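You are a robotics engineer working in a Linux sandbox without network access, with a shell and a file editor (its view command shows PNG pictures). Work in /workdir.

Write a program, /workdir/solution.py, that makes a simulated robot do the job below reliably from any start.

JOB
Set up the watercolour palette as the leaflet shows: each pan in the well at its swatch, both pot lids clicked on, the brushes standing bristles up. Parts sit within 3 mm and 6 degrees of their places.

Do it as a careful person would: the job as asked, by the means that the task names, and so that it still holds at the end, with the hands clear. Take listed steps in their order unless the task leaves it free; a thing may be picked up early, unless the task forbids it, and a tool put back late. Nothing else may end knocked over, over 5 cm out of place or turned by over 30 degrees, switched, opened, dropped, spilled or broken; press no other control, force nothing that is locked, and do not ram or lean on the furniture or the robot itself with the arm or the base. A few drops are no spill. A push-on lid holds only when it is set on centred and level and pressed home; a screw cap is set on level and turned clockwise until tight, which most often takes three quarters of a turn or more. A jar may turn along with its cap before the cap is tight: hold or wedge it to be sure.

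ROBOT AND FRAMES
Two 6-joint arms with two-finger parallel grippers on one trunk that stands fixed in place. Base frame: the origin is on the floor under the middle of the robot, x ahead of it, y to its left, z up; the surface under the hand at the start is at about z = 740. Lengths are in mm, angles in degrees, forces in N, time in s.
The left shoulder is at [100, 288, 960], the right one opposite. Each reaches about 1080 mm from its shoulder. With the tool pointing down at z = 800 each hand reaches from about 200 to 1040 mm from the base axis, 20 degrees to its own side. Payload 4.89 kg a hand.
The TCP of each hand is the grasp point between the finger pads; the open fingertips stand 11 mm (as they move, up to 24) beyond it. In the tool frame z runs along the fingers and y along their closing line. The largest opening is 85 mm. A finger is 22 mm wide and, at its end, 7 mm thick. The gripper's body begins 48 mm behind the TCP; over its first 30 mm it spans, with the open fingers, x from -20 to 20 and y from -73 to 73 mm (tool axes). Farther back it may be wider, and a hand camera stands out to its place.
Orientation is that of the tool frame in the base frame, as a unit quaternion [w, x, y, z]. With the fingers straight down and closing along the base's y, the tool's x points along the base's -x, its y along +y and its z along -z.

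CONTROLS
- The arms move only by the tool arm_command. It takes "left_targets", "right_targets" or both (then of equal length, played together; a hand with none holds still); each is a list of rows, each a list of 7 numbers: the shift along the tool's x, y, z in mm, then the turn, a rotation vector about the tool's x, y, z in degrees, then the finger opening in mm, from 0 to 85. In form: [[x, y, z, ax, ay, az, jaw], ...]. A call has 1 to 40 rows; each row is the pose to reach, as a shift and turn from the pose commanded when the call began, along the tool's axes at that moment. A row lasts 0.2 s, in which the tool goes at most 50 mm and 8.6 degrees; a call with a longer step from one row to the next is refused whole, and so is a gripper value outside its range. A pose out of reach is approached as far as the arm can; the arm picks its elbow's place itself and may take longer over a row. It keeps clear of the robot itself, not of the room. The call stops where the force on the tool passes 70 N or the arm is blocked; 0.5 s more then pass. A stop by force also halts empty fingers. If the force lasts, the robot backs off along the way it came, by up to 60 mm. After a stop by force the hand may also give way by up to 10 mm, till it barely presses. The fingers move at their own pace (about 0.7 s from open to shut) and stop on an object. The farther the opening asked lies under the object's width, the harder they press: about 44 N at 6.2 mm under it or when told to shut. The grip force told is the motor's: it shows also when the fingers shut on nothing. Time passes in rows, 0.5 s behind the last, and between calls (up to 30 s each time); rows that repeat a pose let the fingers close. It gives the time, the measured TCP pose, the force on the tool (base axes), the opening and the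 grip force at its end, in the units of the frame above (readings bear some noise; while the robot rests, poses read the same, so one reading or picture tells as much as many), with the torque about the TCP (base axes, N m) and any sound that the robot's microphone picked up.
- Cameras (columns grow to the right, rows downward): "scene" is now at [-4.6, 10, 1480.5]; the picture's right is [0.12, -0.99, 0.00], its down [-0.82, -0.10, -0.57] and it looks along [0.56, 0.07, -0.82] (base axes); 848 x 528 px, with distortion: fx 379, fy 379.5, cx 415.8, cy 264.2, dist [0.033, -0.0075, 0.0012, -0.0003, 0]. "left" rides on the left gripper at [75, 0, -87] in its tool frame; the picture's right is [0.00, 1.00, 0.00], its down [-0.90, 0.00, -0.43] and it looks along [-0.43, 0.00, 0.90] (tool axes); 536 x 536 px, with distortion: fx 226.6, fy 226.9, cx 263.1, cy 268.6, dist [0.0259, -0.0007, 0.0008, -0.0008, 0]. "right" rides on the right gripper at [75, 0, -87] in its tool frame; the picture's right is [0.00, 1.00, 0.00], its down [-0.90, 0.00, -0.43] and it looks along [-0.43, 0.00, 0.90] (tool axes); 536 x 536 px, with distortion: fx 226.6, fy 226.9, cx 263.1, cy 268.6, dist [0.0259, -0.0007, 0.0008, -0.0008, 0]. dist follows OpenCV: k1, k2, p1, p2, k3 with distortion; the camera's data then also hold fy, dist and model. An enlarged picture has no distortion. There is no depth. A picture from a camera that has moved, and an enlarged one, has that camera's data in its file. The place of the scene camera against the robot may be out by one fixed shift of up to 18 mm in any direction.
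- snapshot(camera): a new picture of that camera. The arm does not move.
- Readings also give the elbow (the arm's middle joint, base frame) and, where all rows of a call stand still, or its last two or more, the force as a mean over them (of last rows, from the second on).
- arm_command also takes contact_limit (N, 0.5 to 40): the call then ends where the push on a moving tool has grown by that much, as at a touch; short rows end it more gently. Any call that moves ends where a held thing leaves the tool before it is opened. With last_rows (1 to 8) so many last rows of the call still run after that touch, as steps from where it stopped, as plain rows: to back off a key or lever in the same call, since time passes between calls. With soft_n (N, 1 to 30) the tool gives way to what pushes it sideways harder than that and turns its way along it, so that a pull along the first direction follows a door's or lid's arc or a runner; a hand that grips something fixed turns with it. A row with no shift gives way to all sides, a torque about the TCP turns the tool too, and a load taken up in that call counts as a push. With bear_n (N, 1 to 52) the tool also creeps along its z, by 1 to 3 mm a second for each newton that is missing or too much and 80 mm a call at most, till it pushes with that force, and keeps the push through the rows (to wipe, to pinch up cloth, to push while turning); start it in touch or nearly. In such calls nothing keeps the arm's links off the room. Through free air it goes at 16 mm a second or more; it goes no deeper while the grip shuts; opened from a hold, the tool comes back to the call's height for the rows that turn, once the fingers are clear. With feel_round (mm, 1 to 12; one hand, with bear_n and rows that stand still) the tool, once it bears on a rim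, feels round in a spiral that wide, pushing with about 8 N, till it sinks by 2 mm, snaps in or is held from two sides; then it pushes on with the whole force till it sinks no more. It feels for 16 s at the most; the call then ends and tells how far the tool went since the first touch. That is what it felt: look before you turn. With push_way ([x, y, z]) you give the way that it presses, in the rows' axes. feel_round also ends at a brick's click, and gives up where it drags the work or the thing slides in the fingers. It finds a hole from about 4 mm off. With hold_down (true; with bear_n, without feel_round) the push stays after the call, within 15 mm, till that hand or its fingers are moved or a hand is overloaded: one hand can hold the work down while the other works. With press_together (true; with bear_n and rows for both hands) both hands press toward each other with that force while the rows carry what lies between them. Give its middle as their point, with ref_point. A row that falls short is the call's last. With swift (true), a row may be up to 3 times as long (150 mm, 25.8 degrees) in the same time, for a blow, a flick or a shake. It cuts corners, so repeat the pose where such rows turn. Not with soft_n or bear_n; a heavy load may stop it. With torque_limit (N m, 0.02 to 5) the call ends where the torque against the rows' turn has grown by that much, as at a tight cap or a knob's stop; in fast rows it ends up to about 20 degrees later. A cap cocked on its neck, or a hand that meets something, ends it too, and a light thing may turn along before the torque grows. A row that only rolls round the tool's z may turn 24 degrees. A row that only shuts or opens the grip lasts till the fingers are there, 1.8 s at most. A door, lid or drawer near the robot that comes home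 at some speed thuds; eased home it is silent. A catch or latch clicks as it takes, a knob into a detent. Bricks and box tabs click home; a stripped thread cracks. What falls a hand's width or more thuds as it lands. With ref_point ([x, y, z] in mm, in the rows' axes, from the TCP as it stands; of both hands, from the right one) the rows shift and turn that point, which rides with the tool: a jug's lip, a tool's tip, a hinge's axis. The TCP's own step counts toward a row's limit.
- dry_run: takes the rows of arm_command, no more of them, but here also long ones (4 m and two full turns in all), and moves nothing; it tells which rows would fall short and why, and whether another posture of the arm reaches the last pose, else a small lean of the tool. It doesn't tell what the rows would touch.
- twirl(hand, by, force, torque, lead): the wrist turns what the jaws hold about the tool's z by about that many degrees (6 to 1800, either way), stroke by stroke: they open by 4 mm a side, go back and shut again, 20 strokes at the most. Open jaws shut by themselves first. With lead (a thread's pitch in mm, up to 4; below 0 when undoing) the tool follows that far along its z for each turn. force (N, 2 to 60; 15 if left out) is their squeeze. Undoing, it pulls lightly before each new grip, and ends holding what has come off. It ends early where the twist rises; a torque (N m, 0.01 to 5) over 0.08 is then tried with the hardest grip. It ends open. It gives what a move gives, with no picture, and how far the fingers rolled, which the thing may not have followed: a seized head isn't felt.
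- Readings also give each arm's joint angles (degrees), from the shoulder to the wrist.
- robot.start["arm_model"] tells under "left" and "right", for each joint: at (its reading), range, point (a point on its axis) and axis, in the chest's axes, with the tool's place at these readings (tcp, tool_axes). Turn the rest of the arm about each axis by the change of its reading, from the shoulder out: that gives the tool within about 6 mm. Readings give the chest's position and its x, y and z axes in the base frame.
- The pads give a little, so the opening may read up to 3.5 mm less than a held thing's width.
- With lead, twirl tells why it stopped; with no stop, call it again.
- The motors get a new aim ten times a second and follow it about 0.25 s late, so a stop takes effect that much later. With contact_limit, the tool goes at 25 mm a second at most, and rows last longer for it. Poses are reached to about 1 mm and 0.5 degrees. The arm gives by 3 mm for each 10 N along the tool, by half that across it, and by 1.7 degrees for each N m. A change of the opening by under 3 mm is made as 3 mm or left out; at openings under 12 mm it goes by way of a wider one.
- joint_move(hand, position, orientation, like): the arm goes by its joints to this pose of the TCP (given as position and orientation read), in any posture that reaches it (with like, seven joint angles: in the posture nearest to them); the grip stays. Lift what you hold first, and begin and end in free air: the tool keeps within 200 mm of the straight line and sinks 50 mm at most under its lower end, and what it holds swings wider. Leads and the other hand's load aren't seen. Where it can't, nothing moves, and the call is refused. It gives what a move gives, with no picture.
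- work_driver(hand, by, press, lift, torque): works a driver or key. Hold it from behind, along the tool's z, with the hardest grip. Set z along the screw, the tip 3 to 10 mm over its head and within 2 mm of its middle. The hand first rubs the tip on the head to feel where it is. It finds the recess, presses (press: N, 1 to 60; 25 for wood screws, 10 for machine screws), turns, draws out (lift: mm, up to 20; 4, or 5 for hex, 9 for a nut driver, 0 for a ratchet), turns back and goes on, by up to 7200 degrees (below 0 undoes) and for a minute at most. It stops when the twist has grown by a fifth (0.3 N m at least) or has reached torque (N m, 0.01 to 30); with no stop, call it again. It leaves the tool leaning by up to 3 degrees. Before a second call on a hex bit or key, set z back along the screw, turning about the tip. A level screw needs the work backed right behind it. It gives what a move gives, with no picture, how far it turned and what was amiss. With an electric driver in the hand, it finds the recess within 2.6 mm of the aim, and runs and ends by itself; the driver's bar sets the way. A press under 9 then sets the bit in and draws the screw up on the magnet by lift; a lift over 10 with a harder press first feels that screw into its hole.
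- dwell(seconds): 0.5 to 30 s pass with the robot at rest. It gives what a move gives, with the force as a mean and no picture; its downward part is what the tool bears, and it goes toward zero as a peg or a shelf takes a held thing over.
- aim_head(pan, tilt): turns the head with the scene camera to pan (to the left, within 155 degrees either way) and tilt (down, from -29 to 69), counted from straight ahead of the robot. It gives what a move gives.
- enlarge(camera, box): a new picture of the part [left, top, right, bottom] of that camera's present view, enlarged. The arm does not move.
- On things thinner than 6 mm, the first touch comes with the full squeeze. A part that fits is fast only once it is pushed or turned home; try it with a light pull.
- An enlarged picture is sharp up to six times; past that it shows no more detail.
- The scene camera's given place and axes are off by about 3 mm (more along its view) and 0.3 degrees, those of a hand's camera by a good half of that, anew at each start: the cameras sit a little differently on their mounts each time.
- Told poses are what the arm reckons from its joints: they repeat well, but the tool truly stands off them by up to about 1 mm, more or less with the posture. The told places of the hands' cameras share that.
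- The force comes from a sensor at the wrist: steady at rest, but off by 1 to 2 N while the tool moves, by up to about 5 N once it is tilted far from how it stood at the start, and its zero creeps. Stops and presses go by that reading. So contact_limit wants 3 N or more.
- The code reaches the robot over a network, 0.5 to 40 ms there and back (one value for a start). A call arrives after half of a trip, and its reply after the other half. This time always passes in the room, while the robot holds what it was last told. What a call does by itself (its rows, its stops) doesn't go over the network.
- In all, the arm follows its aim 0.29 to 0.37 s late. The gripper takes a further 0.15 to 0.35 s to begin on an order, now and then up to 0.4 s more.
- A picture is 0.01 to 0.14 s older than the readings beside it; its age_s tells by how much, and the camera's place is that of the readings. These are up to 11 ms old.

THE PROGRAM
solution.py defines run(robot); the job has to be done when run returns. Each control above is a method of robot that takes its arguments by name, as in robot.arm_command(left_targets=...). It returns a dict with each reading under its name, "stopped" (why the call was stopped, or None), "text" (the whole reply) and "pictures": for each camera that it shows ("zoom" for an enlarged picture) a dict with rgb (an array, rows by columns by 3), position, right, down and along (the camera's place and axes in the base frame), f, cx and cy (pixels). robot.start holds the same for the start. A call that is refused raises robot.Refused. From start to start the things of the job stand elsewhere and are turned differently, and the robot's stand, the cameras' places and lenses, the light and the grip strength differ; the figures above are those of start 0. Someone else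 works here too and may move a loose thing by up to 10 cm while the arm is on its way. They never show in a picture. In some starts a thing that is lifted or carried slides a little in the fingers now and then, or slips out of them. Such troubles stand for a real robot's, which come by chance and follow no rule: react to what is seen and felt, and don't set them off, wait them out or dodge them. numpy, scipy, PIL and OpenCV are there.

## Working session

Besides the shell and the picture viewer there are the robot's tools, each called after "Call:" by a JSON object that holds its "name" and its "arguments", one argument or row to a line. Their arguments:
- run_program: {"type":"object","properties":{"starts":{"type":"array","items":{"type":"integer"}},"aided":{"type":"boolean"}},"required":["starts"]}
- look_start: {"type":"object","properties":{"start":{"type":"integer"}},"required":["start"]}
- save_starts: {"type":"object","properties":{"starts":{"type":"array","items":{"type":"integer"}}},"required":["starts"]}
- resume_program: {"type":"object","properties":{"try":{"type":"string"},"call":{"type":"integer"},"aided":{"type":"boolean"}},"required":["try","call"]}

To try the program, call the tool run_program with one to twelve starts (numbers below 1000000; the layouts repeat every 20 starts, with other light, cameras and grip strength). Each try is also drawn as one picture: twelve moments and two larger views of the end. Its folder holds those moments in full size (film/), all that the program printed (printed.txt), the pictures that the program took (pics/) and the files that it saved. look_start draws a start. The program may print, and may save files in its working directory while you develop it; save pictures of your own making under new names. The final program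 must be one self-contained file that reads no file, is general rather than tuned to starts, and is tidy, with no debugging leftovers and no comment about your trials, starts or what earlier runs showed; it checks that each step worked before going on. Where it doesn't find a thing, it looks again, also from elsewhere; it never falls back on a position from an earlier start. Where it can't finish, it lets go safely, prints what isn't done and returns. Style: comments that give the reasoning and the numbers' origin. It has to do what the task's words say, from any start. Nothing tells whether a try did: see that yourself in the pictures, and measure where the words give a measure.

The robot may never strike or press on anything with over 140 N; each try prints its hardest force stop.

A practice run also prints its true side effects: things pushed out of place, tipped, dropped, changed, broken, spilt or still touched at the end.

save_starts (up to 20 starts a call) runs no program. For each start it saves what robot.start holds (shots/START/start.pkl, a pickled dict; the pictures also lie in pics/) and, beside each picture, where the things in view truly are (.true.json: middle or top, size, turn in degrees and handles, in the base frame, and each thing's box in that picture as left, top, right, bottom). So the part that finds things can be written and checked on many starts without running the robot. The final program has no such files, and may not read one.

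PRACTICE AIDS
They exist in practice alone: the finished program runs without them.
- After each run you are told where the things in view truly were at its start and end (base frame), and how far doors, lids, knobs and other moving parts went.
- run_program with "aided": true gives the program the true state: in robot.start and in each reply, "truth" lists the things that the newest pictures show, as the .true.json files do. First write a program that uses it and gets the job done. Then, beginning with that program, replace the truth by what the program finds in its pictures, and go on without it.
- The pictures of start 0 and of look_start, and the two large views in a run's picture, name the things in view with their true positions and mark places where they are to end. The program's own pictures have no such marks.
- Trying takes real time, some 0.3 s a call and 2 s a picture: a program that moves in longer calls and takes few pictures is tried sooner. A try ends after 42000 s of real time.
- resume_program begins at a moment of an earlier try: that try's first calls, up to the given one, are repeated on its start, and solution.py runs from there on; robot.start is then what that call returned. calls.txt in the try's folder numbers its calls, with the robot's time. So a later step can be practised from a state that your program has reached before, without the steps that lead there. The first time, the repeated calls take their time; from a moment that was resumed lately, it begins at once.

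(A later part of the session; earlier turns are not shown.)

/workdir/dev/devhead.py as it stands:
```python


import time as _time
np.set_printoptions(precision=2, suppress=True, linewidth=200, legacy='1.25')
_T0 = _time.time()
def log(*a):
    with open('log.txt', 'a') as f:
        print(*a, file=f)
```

```bash
cd /workdir && cat src/d_arm.py && cat dev/build.sh dev/xall.py dev/tr.sh
```

```text
# ----------------------------------------------------------------- the arms

class Trouble(Exception):
    """A step did not work; the hand lets go safely and the table is looked at anew."""


def stance(at, yaw, lean=0.0):
    """The tool pointing down, leaning about the line along which its fingers close."""
    return Frame(np.array(at, float), turned([0, 0, yaw]) @ turned([0, lean + 180, 0]))


def raised(pose, by):
    return Frame(pose.at + by * UP, pose.axes)


def turn_between(a, b):
    """The rotation vector, in degrees and base axes, from one frame to another."""
    return Rotation.from_matrix(b.axes @ a.axes.T).as_rotvec(degrees=True)


@dataclass
class Room:
    """What the arm has to miss: balls (x, y, z, radius), the wall and the table."""
    balls: np.ndarray
    table: Table


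class Arm:
    # Read from the arm model: the two long links, how far the wrist's middle lies behind the
    # TCP and beside the arm's plane, and the length of the wrist's short link.
    UPPER, FORE, HAND, ASIDE, WRIST = 425.0, 392.0, 242.0, 134.0, 100.0

    def __init__(self, robot, side):
        self.robot, self.side, self.sign = robot, side, 1 if side == 'left' else -1
        self.base = np.add(robot.start['chest position'], robot.start['arm_model'][side]['point'][0])
        self.read(robot.start)
        self.aim, self.jaw = self.pose, min(self.gap, 85.0)
        self.lens = self.pose.relative(View(robot.start['pictures'][side]).told)
        self.mount = None
        # High, and near the chest, the hand hides none of the table from the head.
        self.rest = stance((370, 370 * self.sign, 1150), 0)

    def read(self, reply):
        w, x, y, z = reply[self.side + '_orientation']
        self.pose = Frame(np.array(reply[self.side + '_position'], float),
                          Rotation.from_quat([x, y, z, w]).as_matrix())
        self.gap, self.reply = reply[self.side + '_finger_gap'], reply

    def heading(self, wrist):
        """The direction of the arm's plane, in radians, for that place of the wrist."""
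        out = wrist - self.base
        aside = np.minimum(self.ASIDE / apart(wrist, self.base), 1)
        return np.arctan2(out[..., 1], out[..., 0]) + self.sign * np.arcsin(aside)

    def yaw(self, pose):
        """The tool's yaw, counted the way round that the last joint can reach it, and its twist."""
        ahead = np.degrees(self.heading(pose.at - self.HAND * pose.axes[:, 2]))
        twist = (np.degrees(np.arctan2(-pose.axes[0, 1], pose.axes[1, 1])) - ahead + 180) % 360 - 180
        return ahead + twist, twist

    def links(self, at, axes):
        """Balls that cover the arm for each pose, and how much reach is to spare."""
        along = axes[:, :, 2]
        wrist = at - self.HAND * along
        heading = self.heading(wrist)
        ahead = lifted(np.stack([np.cos(heading), np.sin(heading)], -1))
        outward = self.sign * np.cross(UP, ahead)
        knee = wrist + self.WRIST * unit(np.cross(self.sign * outward, along))
        end = knee + self.ASIDE * outward       # the forearm's end, in the arm's plane
        span = np.linalg.norm(end - self.base, axis=-1, keepdims=True)
        way = (end - self.base) / span
        part = (span ** 2 + self.UPPER ** 2 - self.FORE ** 2) / (2 * span)
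        rise = np.sqrt(np.maximum(self.UPPER ** 2 - part ** 2, 0))
        elbow = self.base + part * way + rise * np.cross(way, self.sign * outward)
        spans = [(at - 110 * along, wrist - 20 * along, 5, 48), (wrist, knee, 4, 48),
                 (knee, end + 20 * outward, 6, 48), (end, elbow, 12, 45), (elbow, elbow, 1, 62)]
        balls = [np.c_[a + share * (b - a), np.full(len(at), radius)]
                 for a, b, count, radius in spans for share in np.linspace(0, 1, count)]
        spare = np.minimum(self.UPPER + self.FORE - 6 - span[:, 0], apart(wrist, self.base) - 200)
        return np.stack(balls, 1), spare

    def spare(self, poses):
        return self.links(np.array([p.at for p in poses]), np.array([p.axes for p in poses]))[1]

    def clearance(self, poses, gap, room, load=()):
        """For each pose, the least room round the arm, the hand and its load (boxes)."""
        at, axes = np.array([p.at for p in poses]), np.array([p.axes for p in poses])
        boxes = hand_boxes(gap) + BODY_BOXES + list(load)
        corners = np.concatenate([box_corners(*box) for box in boxes]) @ axes.swapaxes(1, 2)
        corners += at[:, None]
        links, least = self.links(at, axes)
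        # The wall stands just beyond the table's left edge.
        wall = room.table.high[1]
        least = np.minimum(least, wall - corners[..., 1].max(1))
        least = np.minimum(least, wall - (links[..., 1] + links[..., 3]).max(1))
        bulk = corners[:, 8 * len(hand_boxes(gap)):8 * (len(boxes) - len(load))]
        least = np.minimum(least, bulk[..., 2].min(1) - TABLE - PALETTE[2])
        for i, pose in enumerate(poses):
            # What lies wholly under the fingertips can't be met.
            balls = room.balls[room.balls[:, 2] + room.balls[:, 3] > corners[i, :, 2].min() - 6]
            near = balls[np.linalg.norm(balls[:, :3] - pose.at, axis=1) < 220]
            if len(near):
                local = pose.into(near[:, :3])
                low, high = np.array(boxes).transpose(1, 0, 2)[:, :, None]
                least[i] = min(least[i], (box_distance(local, low, high) - near[:, 3]).min())
            tall = balls[balls[:, 2] > TABLE + 60]
            if len(tall):
                between = np.linalg.norm(links[i, :, None, :3] - tall[:, :3], axis=-1)
                least[i] = min(least[i], (between - links[i, :, None, 3] - tall[:, 3]).min())
        return least

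    def between(self, a, b, step, turn=8.0):
        """Poses from a to b in even steps; the wrist turns the way round that it can."""
        yaws = self.yaw(a)[0], self.yaw(b)[0]
        bare = [Frame(p.at, turned([0, 0, -yaw]) @ p.axes) for p, yaw in zip((a, b), yaws)]
        lean = turn_between(*bare)
        angle = np.hypot(yaws[1] - yaws[0], 1.2 * np.linalg.norm(lean))
        count = int(max(np.linalg.norm(b.at - a.at) / step, angle / turn)) + 1
        return [Frame(a.at + share * (b.at - a.at),
                      turned([0, 0, yaws[0] + share * (yaws[1] - yaws[0])])
                      @ turned(share * lean) @ bare[0].axes)
                for share in np.arange(1, count + 1) / count]

    def routes(self, start, goal, lowest):
        """Ways to the goal as lists of corners, the low and straight ones first."""
        def level(pose, z):
            return raised(pose, max(z - pose.at[2], 0))
        middle = (start.at + goal.at) / 2
        halfway = self.between(start, goal, apart(start.at, goal.at) / 1.5 + 1, np.inf)[0]
        aside = unit(np.cross(UP, goal.at - start.at))
        options = sorted(product((0, 20, 45, 80, 120, 170, 240), (0, 70, -70, 140, -140)),
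                         key=lambda option: option[0] + 0.3 * abs(option[1]))
        # At the end of its reach the arm can't rise as high as is wanted.
        for climb, bend in options + [(-30, 0), (-60, 0)]:
            z = lowest + climb
            first, last = level(start, z), level(goal, z)
            if bend:
                yield [first, Frame(lifted(middle + bend * aside, z), halfway.axes), last, goal]
            else:
                yield [first, last, goal]

    def travel(self, goal, room, lowest, load=(), step=45.0):
        """Go there by the first way that has room, with the TCP at least `lowest` high."""
        best, most = None, 0.0
        ends = self.clearance([self.aim, goal], self.jaw, room, load).min()
        for corners in self.routes(self.aim, goal, lowest):
            poses = [pose for a, b in zip(corners[:-2], corners[1:-1])
                     for pose in self.between(a, b, 15.0, 10.0)]
            least = self.clearance(corners[:1] + poses, self.jaw, room, load).min()
            if least > most:
                best, most = corners, least
            if least > min(8.0, ends - 1):
                best = corners
                break
        if best is None:
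            raise Trouble('no free way for the %s arm' % self.side)
        log('  route', len(best), 'z', round(best[0].at[2]), round(best[-2].at[2]), 'least', round(least, 1), 'ends', round(ends, 1))  #DEV
        poses = []
        for a, b in zip([self.aim] + best, best):
            if np.linalg.norm(b.at - a.at) > 1 or np.linalg.norm(turn_between(a, b)) > 0.5:
                # The arm lags its aim by up to two rows: waiting keeps it from cutting the corner.
                poses += poses[-1:] * 2 + self.between(a, b, step)
        self.follow(poses + [goal])

    def command(self, poses, **options):
        """One call of the arm; gives why it was stopped, if it was."""
        start = self.aim
        rows = [[*start.into(pose.at), *(turn_between(start, pose) @ start.axes), self.jaw]
                for pose in poses]
        self.read(self.robot.arm_command(**{self.side + '_targets': np.array(rows).tolist()}, **options))
        if self.reply.get('heard') or (self.reply['stopped'] and 'contact_limit' not in options): log('  REPLY', self.reply['clock'], self.reply.get('heard'), self.reply['stopped'], self.pose.at, self.gap)  #DEV
        # The joints stick and slip, so the tool lands up to 0.5 mm off its aim, anew each time.
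        # Taking over just a quarter of that miss stops any drift without chasing the scatter.
        miss = np.r_[self.pose.at - poses[-1].at, turn_between(poses[-1], self.pose)]
        self.aim = poses[-1].nudged(miss / 4) if np.abs(miss).max() < 2 else self.pose
        return self.reply['stopped']

    def follow(self, poses):
        """Go through these poses in free air."""
        while poses:
            # A call takes 40 rows, and their turns are told from where it begins.
            turns = np.cumsum([np.linalg.norm(turn_between(a, b))
                               for a, b in zip([self.aim] + poses, poses)])
            count = min(40, int((turns < 120).sum()))
            stopped = self.command(poses[:count])
            if stopped:
                raise Trouble('the %s arm was stopped: %s' % (self.side, stopped))
            if np.linalg.norm(self.pose.at - poses[count - 1].at) > 3:
                raise Trouble('the %s arm fell short' % self.side)
            poses = poses[count:]

    def go(self, goal, step=25.0):
        self.follow(self.between(self.aim, goal, step) + [goal])

    def lower(self, by, limit=4.0):
        """Creep down by that much, or till something is touched; gives whether it was."""
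        start = self.aim
        stopped = self.command(self.between(start, raised(start, -by), max(2.5, by / 39)),
                               contact_limit=limit)
        if stopped and 'changed by as much as was asked' not in stopped:
            raise Trouble('the %s arm was stopped: %s' % (self.side, stopped))
        if stopped:     # the aim stays on its line, as far along as the tool got
            self.aim = raised(start, self.pose.at[2] - start.at[2])
        return bool(stopped)

    def set_jaw(self, jaw):
        self.jaw, aim = float(np.clip(jaw, 0, 85)), self.aim
        self.command([aim] * 3)
        self.aim = aim      # a load on the fingers bends the arm, but leaves its aim

    def look(self, centre, reach):
        """An enlarged picture of what lies within `reach` of that place."""
        whole = View(self.robot.start['pictures'][self.side])
        whole.frame = self.pose.carry(self.lens)
        size = min(2 * reach * whole.scale(centre), whole.size[0])
        corner = np.clip(whole.project(centre) - size / 2, 0, whole.size - size)
        picture = self.robot.enlarge(camera=self.side, box=np.r_[corner, corner + size].astype(int).tolist())
        return View(picture['pictures']['zoom'], self.mount, self)
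#!/bin/bash
# dev build: keeps the #DEV lines and adds the log function; "final" strips them
cd /workdir
if [ "$1" = final ]; then cat src/*.py | grep -v '#DEV' > solution.py
else cat src/*.py dev/devhead.py $1 > solution.py; fi
python -m py_compile solution.py
DEV_SEATS = SEATS
DEV_TRIES = 4
#!/bin/bash
# show the blocks of a run's log that end in trouble
for d in "$@"; do echo "##### $d"; awk '/^==/{blk=$0; next} /^survey|^filled|^brush cost|route|  palette/{next} {blk=blk"\n"$0} /^TROUBLE/{print blk}' $d/log.txt | cut -c1-220; done
```

```bash
cd /workdir && cat src/e_job.py | sed -n 1,300p
```

```text
# ------------------------------------------------------------------ the job

def balls(points, radius):
    points = np.reshape(points, (-1, 3))
    return np.c_[points, np.full(len(points), radius)]


def part_balls(part):
    kind = part.kind
    if kind is BRUSH:   # standing, it gets a margin, as it may lean in its hole
        axis = np.arange(4, kind.height, 6)[:, None] * UP
        return balls(part.pose.out(axis), kind.radius + 4 * (part.pose.tilt < 60))
    return balls(part.pose.out([circle((0, 0), kind.radius - 3, z, 20)[0]
                                for z in np.arange(kind.height - 3, 2, -9)]), 3)


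def edge_balls(frame, size):
    return balls(frame.out(top_outline(size - 8, 6.0)[0]) - 4 * UP, 4)


def gripping(kind, pose, axes):
    """The tool's pose, with these axes, for holding a part that has that pose."""
    # A leaning pad (22 mm wide) reaches lowest with one corner, so take the part near that.
    aside = -6 * np.clip(axes[2, 0] / 0.26, -1, 1)
    slant = axes[:, 0] @ pose.axes[:, 2]
    point = pose.out((kind.grip + 11 * abs(slant) + aside * slant) * UP)
    if pose.tilt > 60:  # round a lying part that corner has to reach well past the middle
        point -= (min(kind.radius - 1.2, 9) - (11 - abs(aside)) * abs(axes[2, 0])) * UP
    return Frame(point - axes @ (aside, 0, fingertip(2 * kind.radius)), axes)


def leans_for(kind):
    """The tool's leans against a part's axis, best first; a brush has to pass the gripper's body."""
    return (-25, -17, -33) if kind is BRUSH else (0, -9, 9, -17, 17, -25, 25, -33, 33)


def headroom(kind, pose):
    """How far the part stands above the fingertips that hold it."""
    tilt = np.radians(pose.tilt)
    return (kind.height - kind.grip) * max(np.cos(tilt), 0) + kind.radius * np.sin(tilt)


def bringing(tool, held, goal):
    """The tool's pose, turned as little as can be, that gives the held part the goal's foot and axis."""
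    turn = Rotation.align_vectors(goal.axes[:, 2], tool.axes @ held.axes[:, 2])[0].as_matrix()
    axes = turn @ tool.axes
    return Frame(goal.at - axes @ held.at, axes)


def load_of(kind, held):
    """Boxes in the tool's frame round the held part."""
    heights = np.linspace(0, kind.height, int(kind.height / 20) + 2)
    rings = held.out([circle((0, 0), kind.radius, z)[0] for z in heights])
    return [(np.minimum(a.min(0), b.min(0)), np.maximum(a.max(0), b.max(0))) for a, b in zip(rings, rings[1:])]


@dataclass
class Move:
    """How an arm is to move a part; with no goal it only looks at it."""
    arm: Arm
    part: Part
    take: Frame             # the tool's pose when it grips
    leave: Frame = None     # and when it lets go
    goal: Frame = None      # the part's pose then
    held: Frame = None      # the part's pose in the tool's frame


class Job:
    # The open fingers stand this far off each side of a part when taking it, and when letting go.
    TAKE, LEAVE = 5.0, 3.0
    # At this height the empty fingers pass over the brushes, wherever those stand.
    CRUISE = TABLE + BRUSH.height + 55
    TRIES = 6

    def __init__(self, robot):
        self.robot = robot
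        self.arms = [Arm(robot, side) for side in ('left', 'right')]
        self.head = None                    # corrects the scene camera's told place
        self.table = self.palette = self.leaflet = self.block = self.paints = None
        self.parts = []                     # those not yet in place, as last seen
        self.done = {}                      # seat: its part's pose in the palette's frame
        self.shown = set()                  # done seats at which the last survey saw the part
        self.checked = set()                # and those that a hand has seen since the last pick
        self.tried = {seat: [] for seat in SEATS}   # the tool's axes in each try
        self.carried = None

    # ---- looking over the table

    def overview(self, camera, mount, arm=None):
        """Pictures of the table: one of all of it, and four enlarged ones that overlap."""
        def picture(box):
            zoom = self.robot.enlarge(camera=camera, box=np.array(box, int).tolist())
            return View(zoom['pictures']['zoom'], mount, arm)

        whole = View(self.robot.snapshot(camera=camera)['pictures'][camera], mount)
        self.table = self.table or find_table(whole)
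        uv = whole.project(box_corners(lifted(self.table.low - 20, TABLE), lifted(self.table.high + 20, TABLE + 40)))
        first, last = np.clip([uv.min(0), uv.max(0)], 0, whole.size)
        size = 0.55 * (last - first)
        corners = product(*zip(first, last - size))
        return Overview(picture(np.r_[first, last]), [picture(np.r_[c, c + size]) for c in corners], self.table)

    def viewpoints(self):
        """Overviews from the head and, for as long as more are asked for, from high over the table."""
        yield self.overview('scene', self.head)
        middle = (self.table.low + self.table.high) / 2
        for arm, yaw in product(self.arms, (80, -80)):
            place = arm.base + unit(lifted(middle - arm.base[:2])) * min(apart(middle, arm.base), 520)
            arm.go(stance(lifted(place, arm.rest.at[2] - 50), yaw, 15), 45)
            overview = self.overview(arm.side, arm.mount, arm)
            arm.go(arm.rest, 45)
            yield overview

    def placed(self):
        return [Part(seat, [self.palette.carry(pose)]) for seat, pose in self.done.items()]

    def standing(self):
        return [(pose.at, seat.kind.radius, pose.at[2] + seat.kind.height) for seat, pose in self.done.items()]

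    def find_furniture(self, overview):
        """Find the palette, the leaflet and the brushes' block; gives whether that worked."""
        palette = find_palette(overview, self.table, self.standing())
        if palette.support < 0.6:
            return False
        self.palette = Frame.level(lifted(palette.pose.at, TABLE + PALETTE[2]), palette.pose.yaw)
        # The swatches are read while nothing hides them, by the camera that is to find the pans.
        self.paints = self.paints or read_paints(overview, self.palette)
        leaflet = find_leaflet(overview, self.table, self.palette)
        self.leaflet = leaflet_face(leaflet.pose)
        block = find_block(overview, self.table, [(self.palette, PALETTE), self.leaflet])
        self.block = block.pose if block.support > 0.25 else None
        log('survey palette', palette.pose.at, round(palette.pose.yaw, 2), round(palette.support, 2), 'leaflet', leaflet.pose.at, round(leaflet.support, 2), 'block', block.pose.at, round(block.support, 2))  #DEV
        return True

    def survey(self):
        """With the arms at rest, find the things on the table; gives the seat to see to next."""
        seat, scene = None, None
        for overview in self.viewpoints():
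            first = scene is None
            if first and not self.find_furniture(overview):
                continue
            scene = Scene(overview, self.table, self.palette, self.paints, self.leaflet)
            if first:
                self.parts, self.shown = [], set(filter(scene.shows, self.done))
                seat = self.next_seat()
            missing = [other for other in SEATS if other not in self.done and not self.part_for(other)]
            holes = list(self.block.out(BLOCK_FEET)) if self.block else []
            holes += [self.palette.out(other.place) for other in BRUSHES]
            self.parts += scene.upright_parts(missing, self.placed() + self.parts, holes)
            if seat in missing and not self.part_for(seat):
                self.parts += filter(None, [scene.stray_part(seat, self.placed() + self.parts)])
            if seat not in missing or self.part_for(seat):
                break
        if scene is None:
            raise Trouble('the palette was not found')
        return seat

    def part_for(self, seat):
        return next((part for part in self.parts if part.seat is seat), None)

    def room(self, arm, without=None, palette=True):
        """All that this arm has to miss, but for one seat's part."""
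        found = [part_balls(part) for part in self.parts + self.placed() if part.seat is not without]
        found += [edge_balls(self.palette, PALETTE)] if palette else []
        found += [edge_balls(self.block, BLOCK)] if self.block else []
        face, size = self.leaflet
        found.append(balls(face.out(Grid(-size / 2, size / 2 + 1, 20).points(0)), 18))
        # The next desk isn't looked at, so it counts as full, up to 200 mm high.
        fence = Grid((self.table.low[0], TABLE), (self.table.high[0], TABLE + 200), 40).xy
        found.append(balls(np.insert(fence, 1, self.table.low[1] - 70, axis=-1), 35))
        for other in self.arms:
            if other is not arm:
                found.append(other.links(other.pose.at[None], other.pose.axes[None])[0][0])
                found.append(balls(other.pose.out([(0, -40, -20), (0, 40, -20), (60, 0, -100)]), 55))
        return Room(np.concatenate(found), self.table)

    def palette_in(self, view, search=6.0, held=()):
        """The palette's pose as this picture from a hand shows it."""
        fit = fit_outline(view, palette_outline(self.standing() + list(held)), self.palette,
                          search, (9, 9, 3, 0.5, 0.5, 2), search / 10)
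        log('  palette', fit.pose.at, np.round([fit.pose.yaw, fit.pose.tilt, fit.support, fit.count], 2))  #DEV
        if fit.support < 0.55 or fit.count < 60:
            raise Trouble('the palette is not where it was')
        return fit.pose

    def calibrate(self, arm):
        """Find how the hand's camera truly sits: seen from three sides, the palette must agree."""
        toward = unit(lifted(arm.base - self.palette.at))
        place = self.palette.at + toward * max(40, apart(arm.base, self.palette.at) - 720)
        sightings = []
        for yaw in (-60, 0, 60):
            arm.travel(stance(lifted(place, self.CRUISE), yaw), self.room(arm), self.CRUISE)
            view = arm.look(self.palette.at, 200)
            sightings.append((view.told, view.frame.relative(self.palette_in(view, 25))))

        def frames(x):
            return Frame(np.zeros(3)).nudged(x[:6]), self.palette.nudged(np.r_[x[6:8], 0, 0, 0, x[8]])

        def misfit(x):
            # Each is scaled by what may be expected: of a fit, and of the camera's told place.
            mount, palette = frames(x)
            seen = [told.carry(mount).carry(pose) for told, pose in sightings]
            return np.r_[np.ravel([np.r_[(pose.at - palette.at) / 0.3, turn_between(pose, palette) / 0.08]
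                                   for pose in seen]), x[:3] / 2, x[3:6] / 0.3]

        solved = least_squares(misfit, np.zeros(9))
        log('calibrated', arm.side, solved.x, round(np.abs(solved.fun).max(), 2))  #DEV
        if np.abs(solved.fun).max() > 5:
            raise Trouble('the views of the palette disagree')
        arm.mount, self.palette = frames(solved.x)

    def align_head(self):
        """Shift the scene camera so that it sees the palette where a hand measures it."""
        if not any(map(self.find_furniture, self.viewpoints())):
            raise Trouble('the palette was not found')
        self.calibrate(self.arms[0])
        self.rest(self.arms[0])
        # The palette's size tells how far off it is, and so most of the error along the view.
        overview = self.overview('scene', None)
        seen = find_palette(overview, self.table, [])
        shift = self.palette.at - seen.pose.at
        log('head shift', shift)  #DEV
        if seen.support < 0.6 or np.linalg.norm(shift) > 30:    # told: 18 mm, and some more on its mount
            raise Trouble('the head and the hand disagree about the palette')
        self.head, self.table, self.paints = Frame(shift @ overview.whole.told.axes), None, None

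    def rest(self, arm):
        if np.linalg.norm(arm.aim.at - arm.rest.at) > 5:
            arm.travel(arm.rest, self.room(arm), self.CRUISE)

    # ---- choosing how to move a part

    def prices(self, arm, poses, gap, room):
        """What each of these poses of the tool costs: the less room it leaves, the more."""
        free = np.minimum(arm.clearance(poses, gap, room),
                          arm.spare([raised(pose, self.CRUISE - pose.at[2]) for pose in poses]))
        twist = np.abs([arm.yaw(pose)[1] for pose in poses])
        tips = np.array([pose.out(box_corners((-11, -gap / 2 - 7, 0), (11, gap / 2 + 7, fingertip(gap))))
                         for pose in poses])
        wood = box_distance(self.palette.into(tips), -PALETTE * (0.5, 0.5, 1), PALETTE * (0.5, 0.5, 0))
        above = np.minimum(wood, tips[..., 2] - TABLE).min(1) > -1
        # The last joint turns by 180 degrees either way; some of that is kept in hand.
        return np.where((free > 0) & above & (twist < 155), 4 * np.exp(-free.clip(0) / 4) + 0.002 * twist, np.inf)

    def plan(self, part, leans, goals=()):
        """The move to one of the goals that leaves most room; the first leans are the best."""
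        kind, pose, best, cheapest = part.kind, part.pose, None, np.inf
        rise = 0 if goals else headroom(kind, pose)
        for arm in self.arms:
            rooms = self.room(arm, part.seat, pose.at[2] < TABLE + 15), self.room(arm, part.seat, False)
            for rank, lean in enumerate(leans):
                cost = 0.2 * rank + 0.001 * apart(arm.base, np.mean([p.at for p in [pose, *goals[:1]]], 0))
                takes = [raised(gripping(kind, pose, pose.axes @ stance(UP, yaw, lean).axes), rise)
                         for yaw in range(0, 360, 12)]
                # The fingers come straight down, so they have to close nearly level.
                takes = [take for take in takes if abs(take.axes[2, 1]) < 0.18 and take.axes[2, 2] < -0.5]
                if cost > cheapest or not takes:
                    continue
                price = self.prices(arm, takes, 2 * (kind.radius + self.TAKE), rooms[0])
                # After a failure, another side may go better.
                price += [sum(take.axes[:, 1] @ axes[:, 1] > 0.87 for axes in self.tried[part.seat])
                          for take in takes]
                move, cost = Move(arm, part, takes[price.argmin()]), cost + price.min()
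                if goals and cost < cheapest:
                    leaves = [goal.carry(pose.relative(move.take)) for goal in goals]
                    price = self.prices(arm, leaves, 2 * (kind.radius + self.LEAVE), rooms[1])
                    price += [0.002 * abs(arm.yaw(leave)[0] - arm.yaw(move.take)[0]) for leave in leaves]
                    move.leave, move.goal, cost = leaves[price.argmin()], goals[price.argmin()], cost + price.min()
                if cost < cheapest:
                    best, cheapest = move, cost
                    info = lean  #DEV
        if best: log('plan', best.arm.side, 'lean', info, 'yaw', np.round([best.arm.yaw(p)[0] for p in (best.take, best.leave) if p]), 'cost', round(cheapest, 2), 'from', pose.at, round(pose.tilt), 'to', best.goal and best.goal.at)  #DEV
        return best

    def clear_spot(self, part):
        """The place on the table with most room round it."""
        grid = Grid(self.table.low, self.table.high, 20.0).points(TABLE).reshape(-1, 3)
        things = self.room(self.arms[0], part.seat).balls
        room = np.min([apart(grid[:, None], things[things[:, 2] < self.CRUISE]).min(1),
                       box_distance(self.palette.into(grid)[:, :2], -PALETTE[:2] / 2, PALETTE[:2] / 2),
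                       -box_distance(grid[:, :2], self.table.low, self.table.high)], 0)
        return grid[(np.minimum(room, 110) - 0.05 * apart(grid, self.palette.at)).argmax()]

    def choose(self, part):
        """Straight to its seat if that can be done, or else first to a clear spot."""
        kind, pose = part.kind, part.pose
        seated = [Frame.level(self.palette.out(part.seat.place), yaw) for yaw in range(0, 360, 12)]
        if pose.tilt < 60:
            return self.plan(part, leans_for(kind), seated)
        # Standing a part up takes a quarter turn, shared between the leans at both ends.
        flat = abs(pose.at[2] - TABLE - kind.radius) < 3 and abs(pose.tilt - 90) < 4
        spot = self.clear_spot(part) + kind.radius * UP
        lying = [Frame.tipped(spot, toward, 90) for toward in (-110, -90, -70, 70, 90, 110)]
        lying = [Frame(goal.out(-kind.height / 2 * UP), goal.axes) for goal in lying]
        return (flat and self.plan(part, (-45, -38, -52), seated)) or self.plan(part, (-90, 90, -70, 70), lying)

    # ---- moving a part
```

```bash
cd /workdir && cat src/e_job.py | sed -n 300,600p; cat dev/devhead.py
```

```text
    def approach(self, move):
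        """Bring the open fingers to 35 mm over the part's top."""
        arm, part = move.arm, move.part
        if arm.mount is None:
            self.calibrate(arm)
        for other in self.arms:
            if other is not arm:
                self.rest(other)
        arm.jaw = 2 * (part.kind.radius + self.TAKE)
        grip = gripping(part.kind, part.pose, move.take.axes)
        arm.travel(raised(grip, headroom(part.kind, part.pose) + 35), self.room(arm, part.seat), self.CRUISE)

    def locate(self, arm, part):
        """The part's pose, from close by."""
        kind = part.kind
        view = arm.look(part.pose.out(kind.height / 2 * UP), max(kind.radius, kind.height / 2) + 32)
        others = [other.pose.at for other in self.parts + self.placed() if other.seat is not part.seat]

        def best(guesses, doubt):
            fits = [fit_part(view, kind, guess, 12, doubt, self.sunk(kind, guess)) for guess in guesses]
            return max(fits, key=lambda fit: fit.support
                       * all(np.linalg.norm(fit.pose.at - place) > 6 for place in others))

        # The thin brush tells little about its distance, so what it rests on is trusted for that.
        fit = best(part.poses, (9, 0.1, 0.3) if kind is BRUSH else (9, 2, 2))
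        if fit.support < 0.8 and kind is not BRUSH:
            tops = [pose.out(kind.height * UP) for pose in part.poses]
            tipped = [Frame.tipped(top, toward, tilt)
                      for top, toward, tilt in product(tops, range(0, 360, 45), (14, 28, 44))]
            fit = best([fit.pose] + [Frame(pose.out(-kind.height * UP), pose.axes) for pose in tipped], (9, 9, 9))
        log('  located', fit.pose.at, 'off', fit.pose.at - part.pose.at, np.round([fit.pose.tilt, fit.support, fit.count], 2))  #DEV
        if fit.support < 0.45:
            raise Trouble('it is not where it was seen')
        return Frame.tipped(fit.pose.at, fit.pose.toward, fit.pose.tilt * (fit.pose.tilt > 2))

    def sunk(self, kind, pose):
        """Whether a part with that pose stands in a well or hole."""
        in_palette = (np.abs(self.palette.into(pose.at) + 3 * UP) < PALETTE * (0.5, 0.5, 0.1)).all()
        return pose.tilt < 10 and (kind is BRUSH or in_palette)

    def reach(self, part):
        """Come over the part with a plan that fits its pose as the hand sees it."""
        for _ in range(3):
            move = self.choose(part) or self.plan(part, leans_for(part.kind))
            if move is None:
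                break
            self.approach(move)
            before, part.poses = part.pose, [self.locate(move.arm, part)]
            if (move.goal and np.linalg.norm(part.pose.at - before.at) < 6
                    and before.relative(part.pose).tilt < 5):
                return move
        raise Trouble('no hand has room for it')

    def take(self, move):
        arm, kind, pose = move.arm, move.part.kind, move.part.pose
        grip, rise = gripping(kind, pose, move.take.axes), headroom(kind, pose) + 10
        self.checked.clear()
        arm.go(raised(grip, rise))
        touched = arm.lower(rise)
        log('  down', arm.pose.at - grip.at, touched)  #DEV
        if touched and arm.pose.at[2] > grip.at[2] + 2:
            raise Trouble('something is in the way of the fingers')
        move.take, move.held = arm.aim, arm.pose.relative(pose)
        self.carried = move
        arm.set_jaw(2 * kind.radius - 7)
        log('  gripped', arm.gap, arm.reply[arm.side + '_finger_force'], arm.reply[arm.side + '_contact_force'])  #DEV
        if not -4 < arm.gap - 2 * kind.radius < 1.5:
            raise Trouble('the fingers did not close on it')
        # The pads have squared it, and brought it into their middle.
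        axis = unit(move.held.axes[:, 2] * (1, 0, 1))
        move.held = Frame(move.held.at * (1, 0, 1), np.array([np.cross((0, 1, 0), axis), (0, 1, 0), axis]).T)

    def carry(self, move, tool, goal):
        """Carry the part low, so that it can't fall far, to over that goal."""
        arm, kind = move.arm, move.part.kind
        there = bringing(tool, move.held, goal)
        clear = self.palette.at[2] + 20 - goal.at[2]
        load = load_of(kind, move.held)
        arm.travel(raised(there, max(clear, kind.depth + 13)), self.room(arm, move.part.seat),
                   there.at[2] + clear, load, step=30.0)

    def in_hand(self, move, doubt):
        """Measure the part in the fingers, and the palette, in one picture."""
        arm, kind = move.arm, move.part.kind
        guess = arm.pose.carry(move.held)
        view = arm.look(guess.at + kind.height / 4 * UP, 85)
        fit = fit_part(view, kind, guess, 7, doubt)
        log('  held', arm.pose.relative(fit.pose).at, 'moved', fit.pose.at - guess.at, np.round([fit.pose.tilt, fit.support, fit.count], 2))  #DEV
        if fit.support < 0.45:
            raise Trouble('it does not show in the fingers')
        move.held = arm.pose.relative(fit.pose)
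        foot = self.palette.into(fit.pose.at)
        self.palette = self.palette_in(view, held=[(foot, kind.radius, foot[2] + kind.height)])

    def home(self, seat):
        """The seat's place in the palette's frame; a lid's follows its pot's play in the well."""
        place = np.array(seat.place)
        if POT_OF.get(seat) in self.done:
            place[:2] = self.done[POT_OF[seat]].at[:2]
        return place

    def insert(self, move):
        """Lower the part into its well, or over its pot, till it is felt to stand."""
        arm, seat = move.arm, move.part.seat
        depth, home = seat.kind.depth, self.home(seat)
        # The thin brush tells little about its distance, so at first the pick is trusted for that.
        doubt = (0.4, 4, 0.4) if seat.kind is BRUSH else (5, 4, 5)
        for _ in range(4):
            hover = arm.aim
            self.in_hand(move, doubt)
            arm.go(bringing(arm.aim, move.held, Frame(self.palette.out(home + (depth + 4) * UP))))
            touched = arm.lower(depth + 8, 5)
            foot = self.palette.into(arm.pose.out(move.held.at))
            log('  lowered', foot - home, touched, arm.reply[arm.side + '_contact_force'])  #DEV
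            if foot[2] - home[2] < 0.45 * depth:
                return
            if seat.kind is BRUSH:      # its foot has met the rim, which tells how far down it hangs
                move.held = arm.pose.relative(raised(arm.pose.carry(move.held), -foot[2]))
                doubt = (5, 0.3, 1)
            arm.go(raised(arm.aim, hover.at[2] - arm.aim.at[2]))
        raise Trouble('it does not go into its place')

    def set_down(self, move, tool, goal):
        """Carry the part to that goal, and lower it till it is felt to rest."""
        self.carry(move, tool, goal)
        move.arm.lower(move.arm.pose.out(move.held.at)[2] - goal.at[2] + 3)

    def let_go(self):
        arm, part, held = self.carried.arm, self.carried.part, self.carried.held
        if arm.gap > arm.jaw + 2.5:
            part.poses = [arm.pose.carry(held)]
        arm.set_jaw(max(arm.gap, 2 * part.kind.radius) + 2 * self.LEAVE + 1)
        self.carried = None
        arm.go(raised(arm.aim, min(headroom(part.kind, part.pose) + 30, self.CRUISE + 10 - arm.aim.at[2])), 12)

    def measure(self, arm, seat):
        """The part's pose in the palette's frame if it sits straight at its seat, else None."""
        kind, home = seat.kind, self.home(seat)
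        view = arm.look(self.palette.out(home + kind.height / 2 * UP), 85)
        self.palette = self.palette_in(view, held=[(home, kind.radius, home[2] + kind.height)])
        fit = fit_part(view, kind, self.palette.carry(Frame(home)), 4,
                       (0.4, 0.1, 3) if kind is BRUSH else (5, 4, 5), kind is not LID)
        pose = self.palette.relative(fit.pose)
        log('  check', pose.at - home, np.round([pose.tilt, fit.support, fit.count], 2))  #DEV
        # Half of the job's 3 mm and two thirds of its 6 degrees; an unpressed lid stands 1.5 mm high.
        near = apart(pose.at, home) < 1.5 and abs(pose.at[2] - home[2]) < (3 if kind is LID else 2)
        return pose if fit.support > 0.45 and near and pose.tilt < 4 else None

    def press(self, arm, lid):
        """Press a lid home with shut fingertips; held by its wall it would slide through them."""
        start, top = arm.aim, self.palette.out(lid.at + LID.height * UP)
        # Leaning fingertips meet it with their lower edge.
        edge = np.array([-11 * np.clip(arm.aim.axes[2, 0] / 0.08, -1, 1), 0, fingertip(0)])
        arm.set_jaw(0)
        arm.go(Frame(top + 5 * UP - arm.aim.axes @ edge, arm.aim.axes))
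        arm.lower(10)
        def depth(tag): log('  ', tag, self.palette.into(arm.pose.out(edge)) - lid.at - LID.height * UP, arm.reply[arm.side + '_contact_force'], arm.reply.get('heard'))  #DEV
        depth('touch')  #DEV
        for force in (15, 27, 39, 50):      # push fits take up to 45 N
            arm.command([arm.aim] * 8, bear_n=force, push_way=(-UP @ arm.aim.axes).tolist())
            depth(force)  #DEV
            snapped = 'snap' in str(arm.reply.get('heard'))
            if snapped:
                break
        # The arm is sprung by the push, so it gets less far than it is told to.
        arm.command([raised(arm.aim, by) for by in (10, 20, 30, 40, 40)])
        arm.aim, arm.jaw = arm.pose, 2 * (LID.radius + self.TAKE)
        arm.go(start, 8)
        return snapped

    def inspect(self, seat):
        """Look at the seat from close by; gives the arm and what it measured."""
        part = Part(seat, [Frame(self.palette.out(self.home(seat)))])
        move = self.plan(part, leans_for(seat.kind))
        if move is None:
            raise Trouble('no hand has room to look at it')
        self.approach(move)
        return move.arm, self.measure(move.arm, seat)

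    def tend(self, seat):
        """Take the next step toward that seat's holding its part."""
        self.tried[seat].append(np.zeros((3, 3)))
        if seat in self.done:
            if self.inspect(seat)[1]:
                self.checked.add(seat)
            else:
                del self.done[seat]
            return
        part, pose = self.part_for(seat), None
        if part is None or apart(part.pose.at, self.palette.out(seat.place)) < 4:
            arm, pose = self.inspect(seat)
        if not pose:
            if part is None:
                raise Trouble('it was not found')
            move = self.reach(part)
            arm, self.tried[seat][-1] = move.arm, move.take.axes
            self.take(move)
            if move.goal.tilt > 60:
                self.set_down(move, move.leave, move.goal)
                self.let_go()
                return
            self.carry(move, move.leave, move.goal)
            self.insert(move)
            self.let_go()
            pose = self.measure(arm, seat)
        if pose and seat in LIDS:
            if not self.press(arm, pose):
                raise Trouble('it did not click')
            pose = self.measure(arm, seat)
        if not pose:
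            raise Trouble('it does not sit right')
        self.done[seat] = pose
        self.checked.add(seat)

    # ---- the whole job

    def recover(self):
        """Put back what is still held, and take the arms to rest."""
        move = self.carried
        if move:
            arm = move.arm
            arm.set_jaw(arm.jaw)    # gives empty fingers the time to show it
            if arm.gap > arm.jaw + 2.5 and np.linalg.norm(arm.aim.at - move.take.at) > 2:
                self.set_down(move, move.take, move.part.pose)
            self.let_go()
        for arm in self.arms:
            if self.leaflet:
                self.rest(arm)
            else:
                arm.go(arm.rest, 45)

    def next_seat(self):
        """The first seat that is open, or whose part no longer shows there."""
        for seat in DEV_SEATS:
            if seat in self.done:
                due = seat not in self.shown | self.checked and LID_OF.get(seat) not in self.done
            else:
                due = seat not in LIDS or POT_OF[seat] in self.done
            if due and len(self.tried[seat]) < self.TRIES:
                return seat

    def run(self):
        for _ in range(len(SEATS) + 25):
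            seat = None
            try:
                self.recover()
                if self.head is None:
                    self.align_head()
                seat = self.survey()
                if seat is None:
                    break
                log('==', seat.name, self.arms[0].reply['clock'], round(_time.time() - _T0))  #DEV
                self.tend(seat)
            except (Trouble, self.robot.Refused) as trouble:
                print('%s: %s' % (seat.name if seat else 'between parts', trouble))
                log('TROUBLE', trouble)  #DEV
        print('not done:', [seat.name for seat in SEATS if seat not in self.done])


def run(robot):
    Job(robot).run()


import time as _time
np.set_printoptions(precision=2, suppress=True, linewidth=200, legacy='1.25')
_T0 = _time.time()
def log(*a):
    with open('log.txt', 'a') as f:
        print(*a, file=f)
```

View /workdir/start0/pics/000_scene.png

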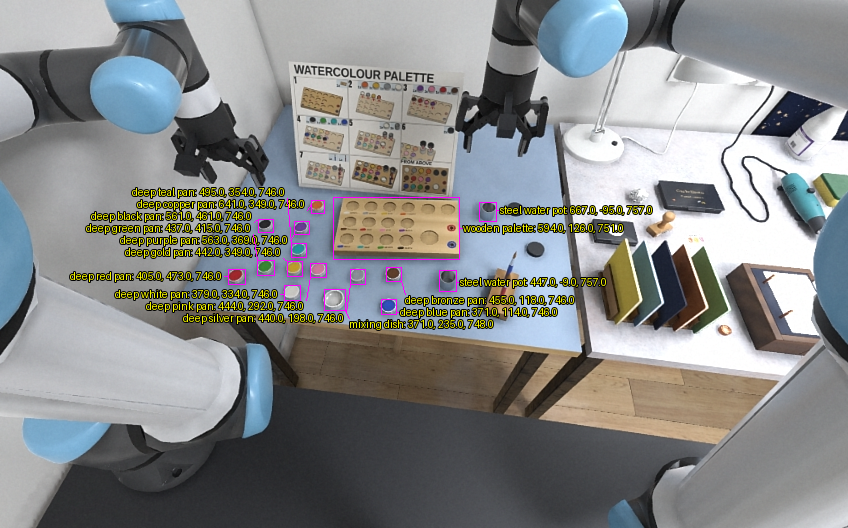

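```bash
cd /workdir && dev/build.sh dev/xall.py && wc -l solution.py && ls runs | tail -8
```

```text
1555 solution.py
013_start11
013_start2
014_start0
014_start1
014_start2
014_start3
014_start4
014_start5
```

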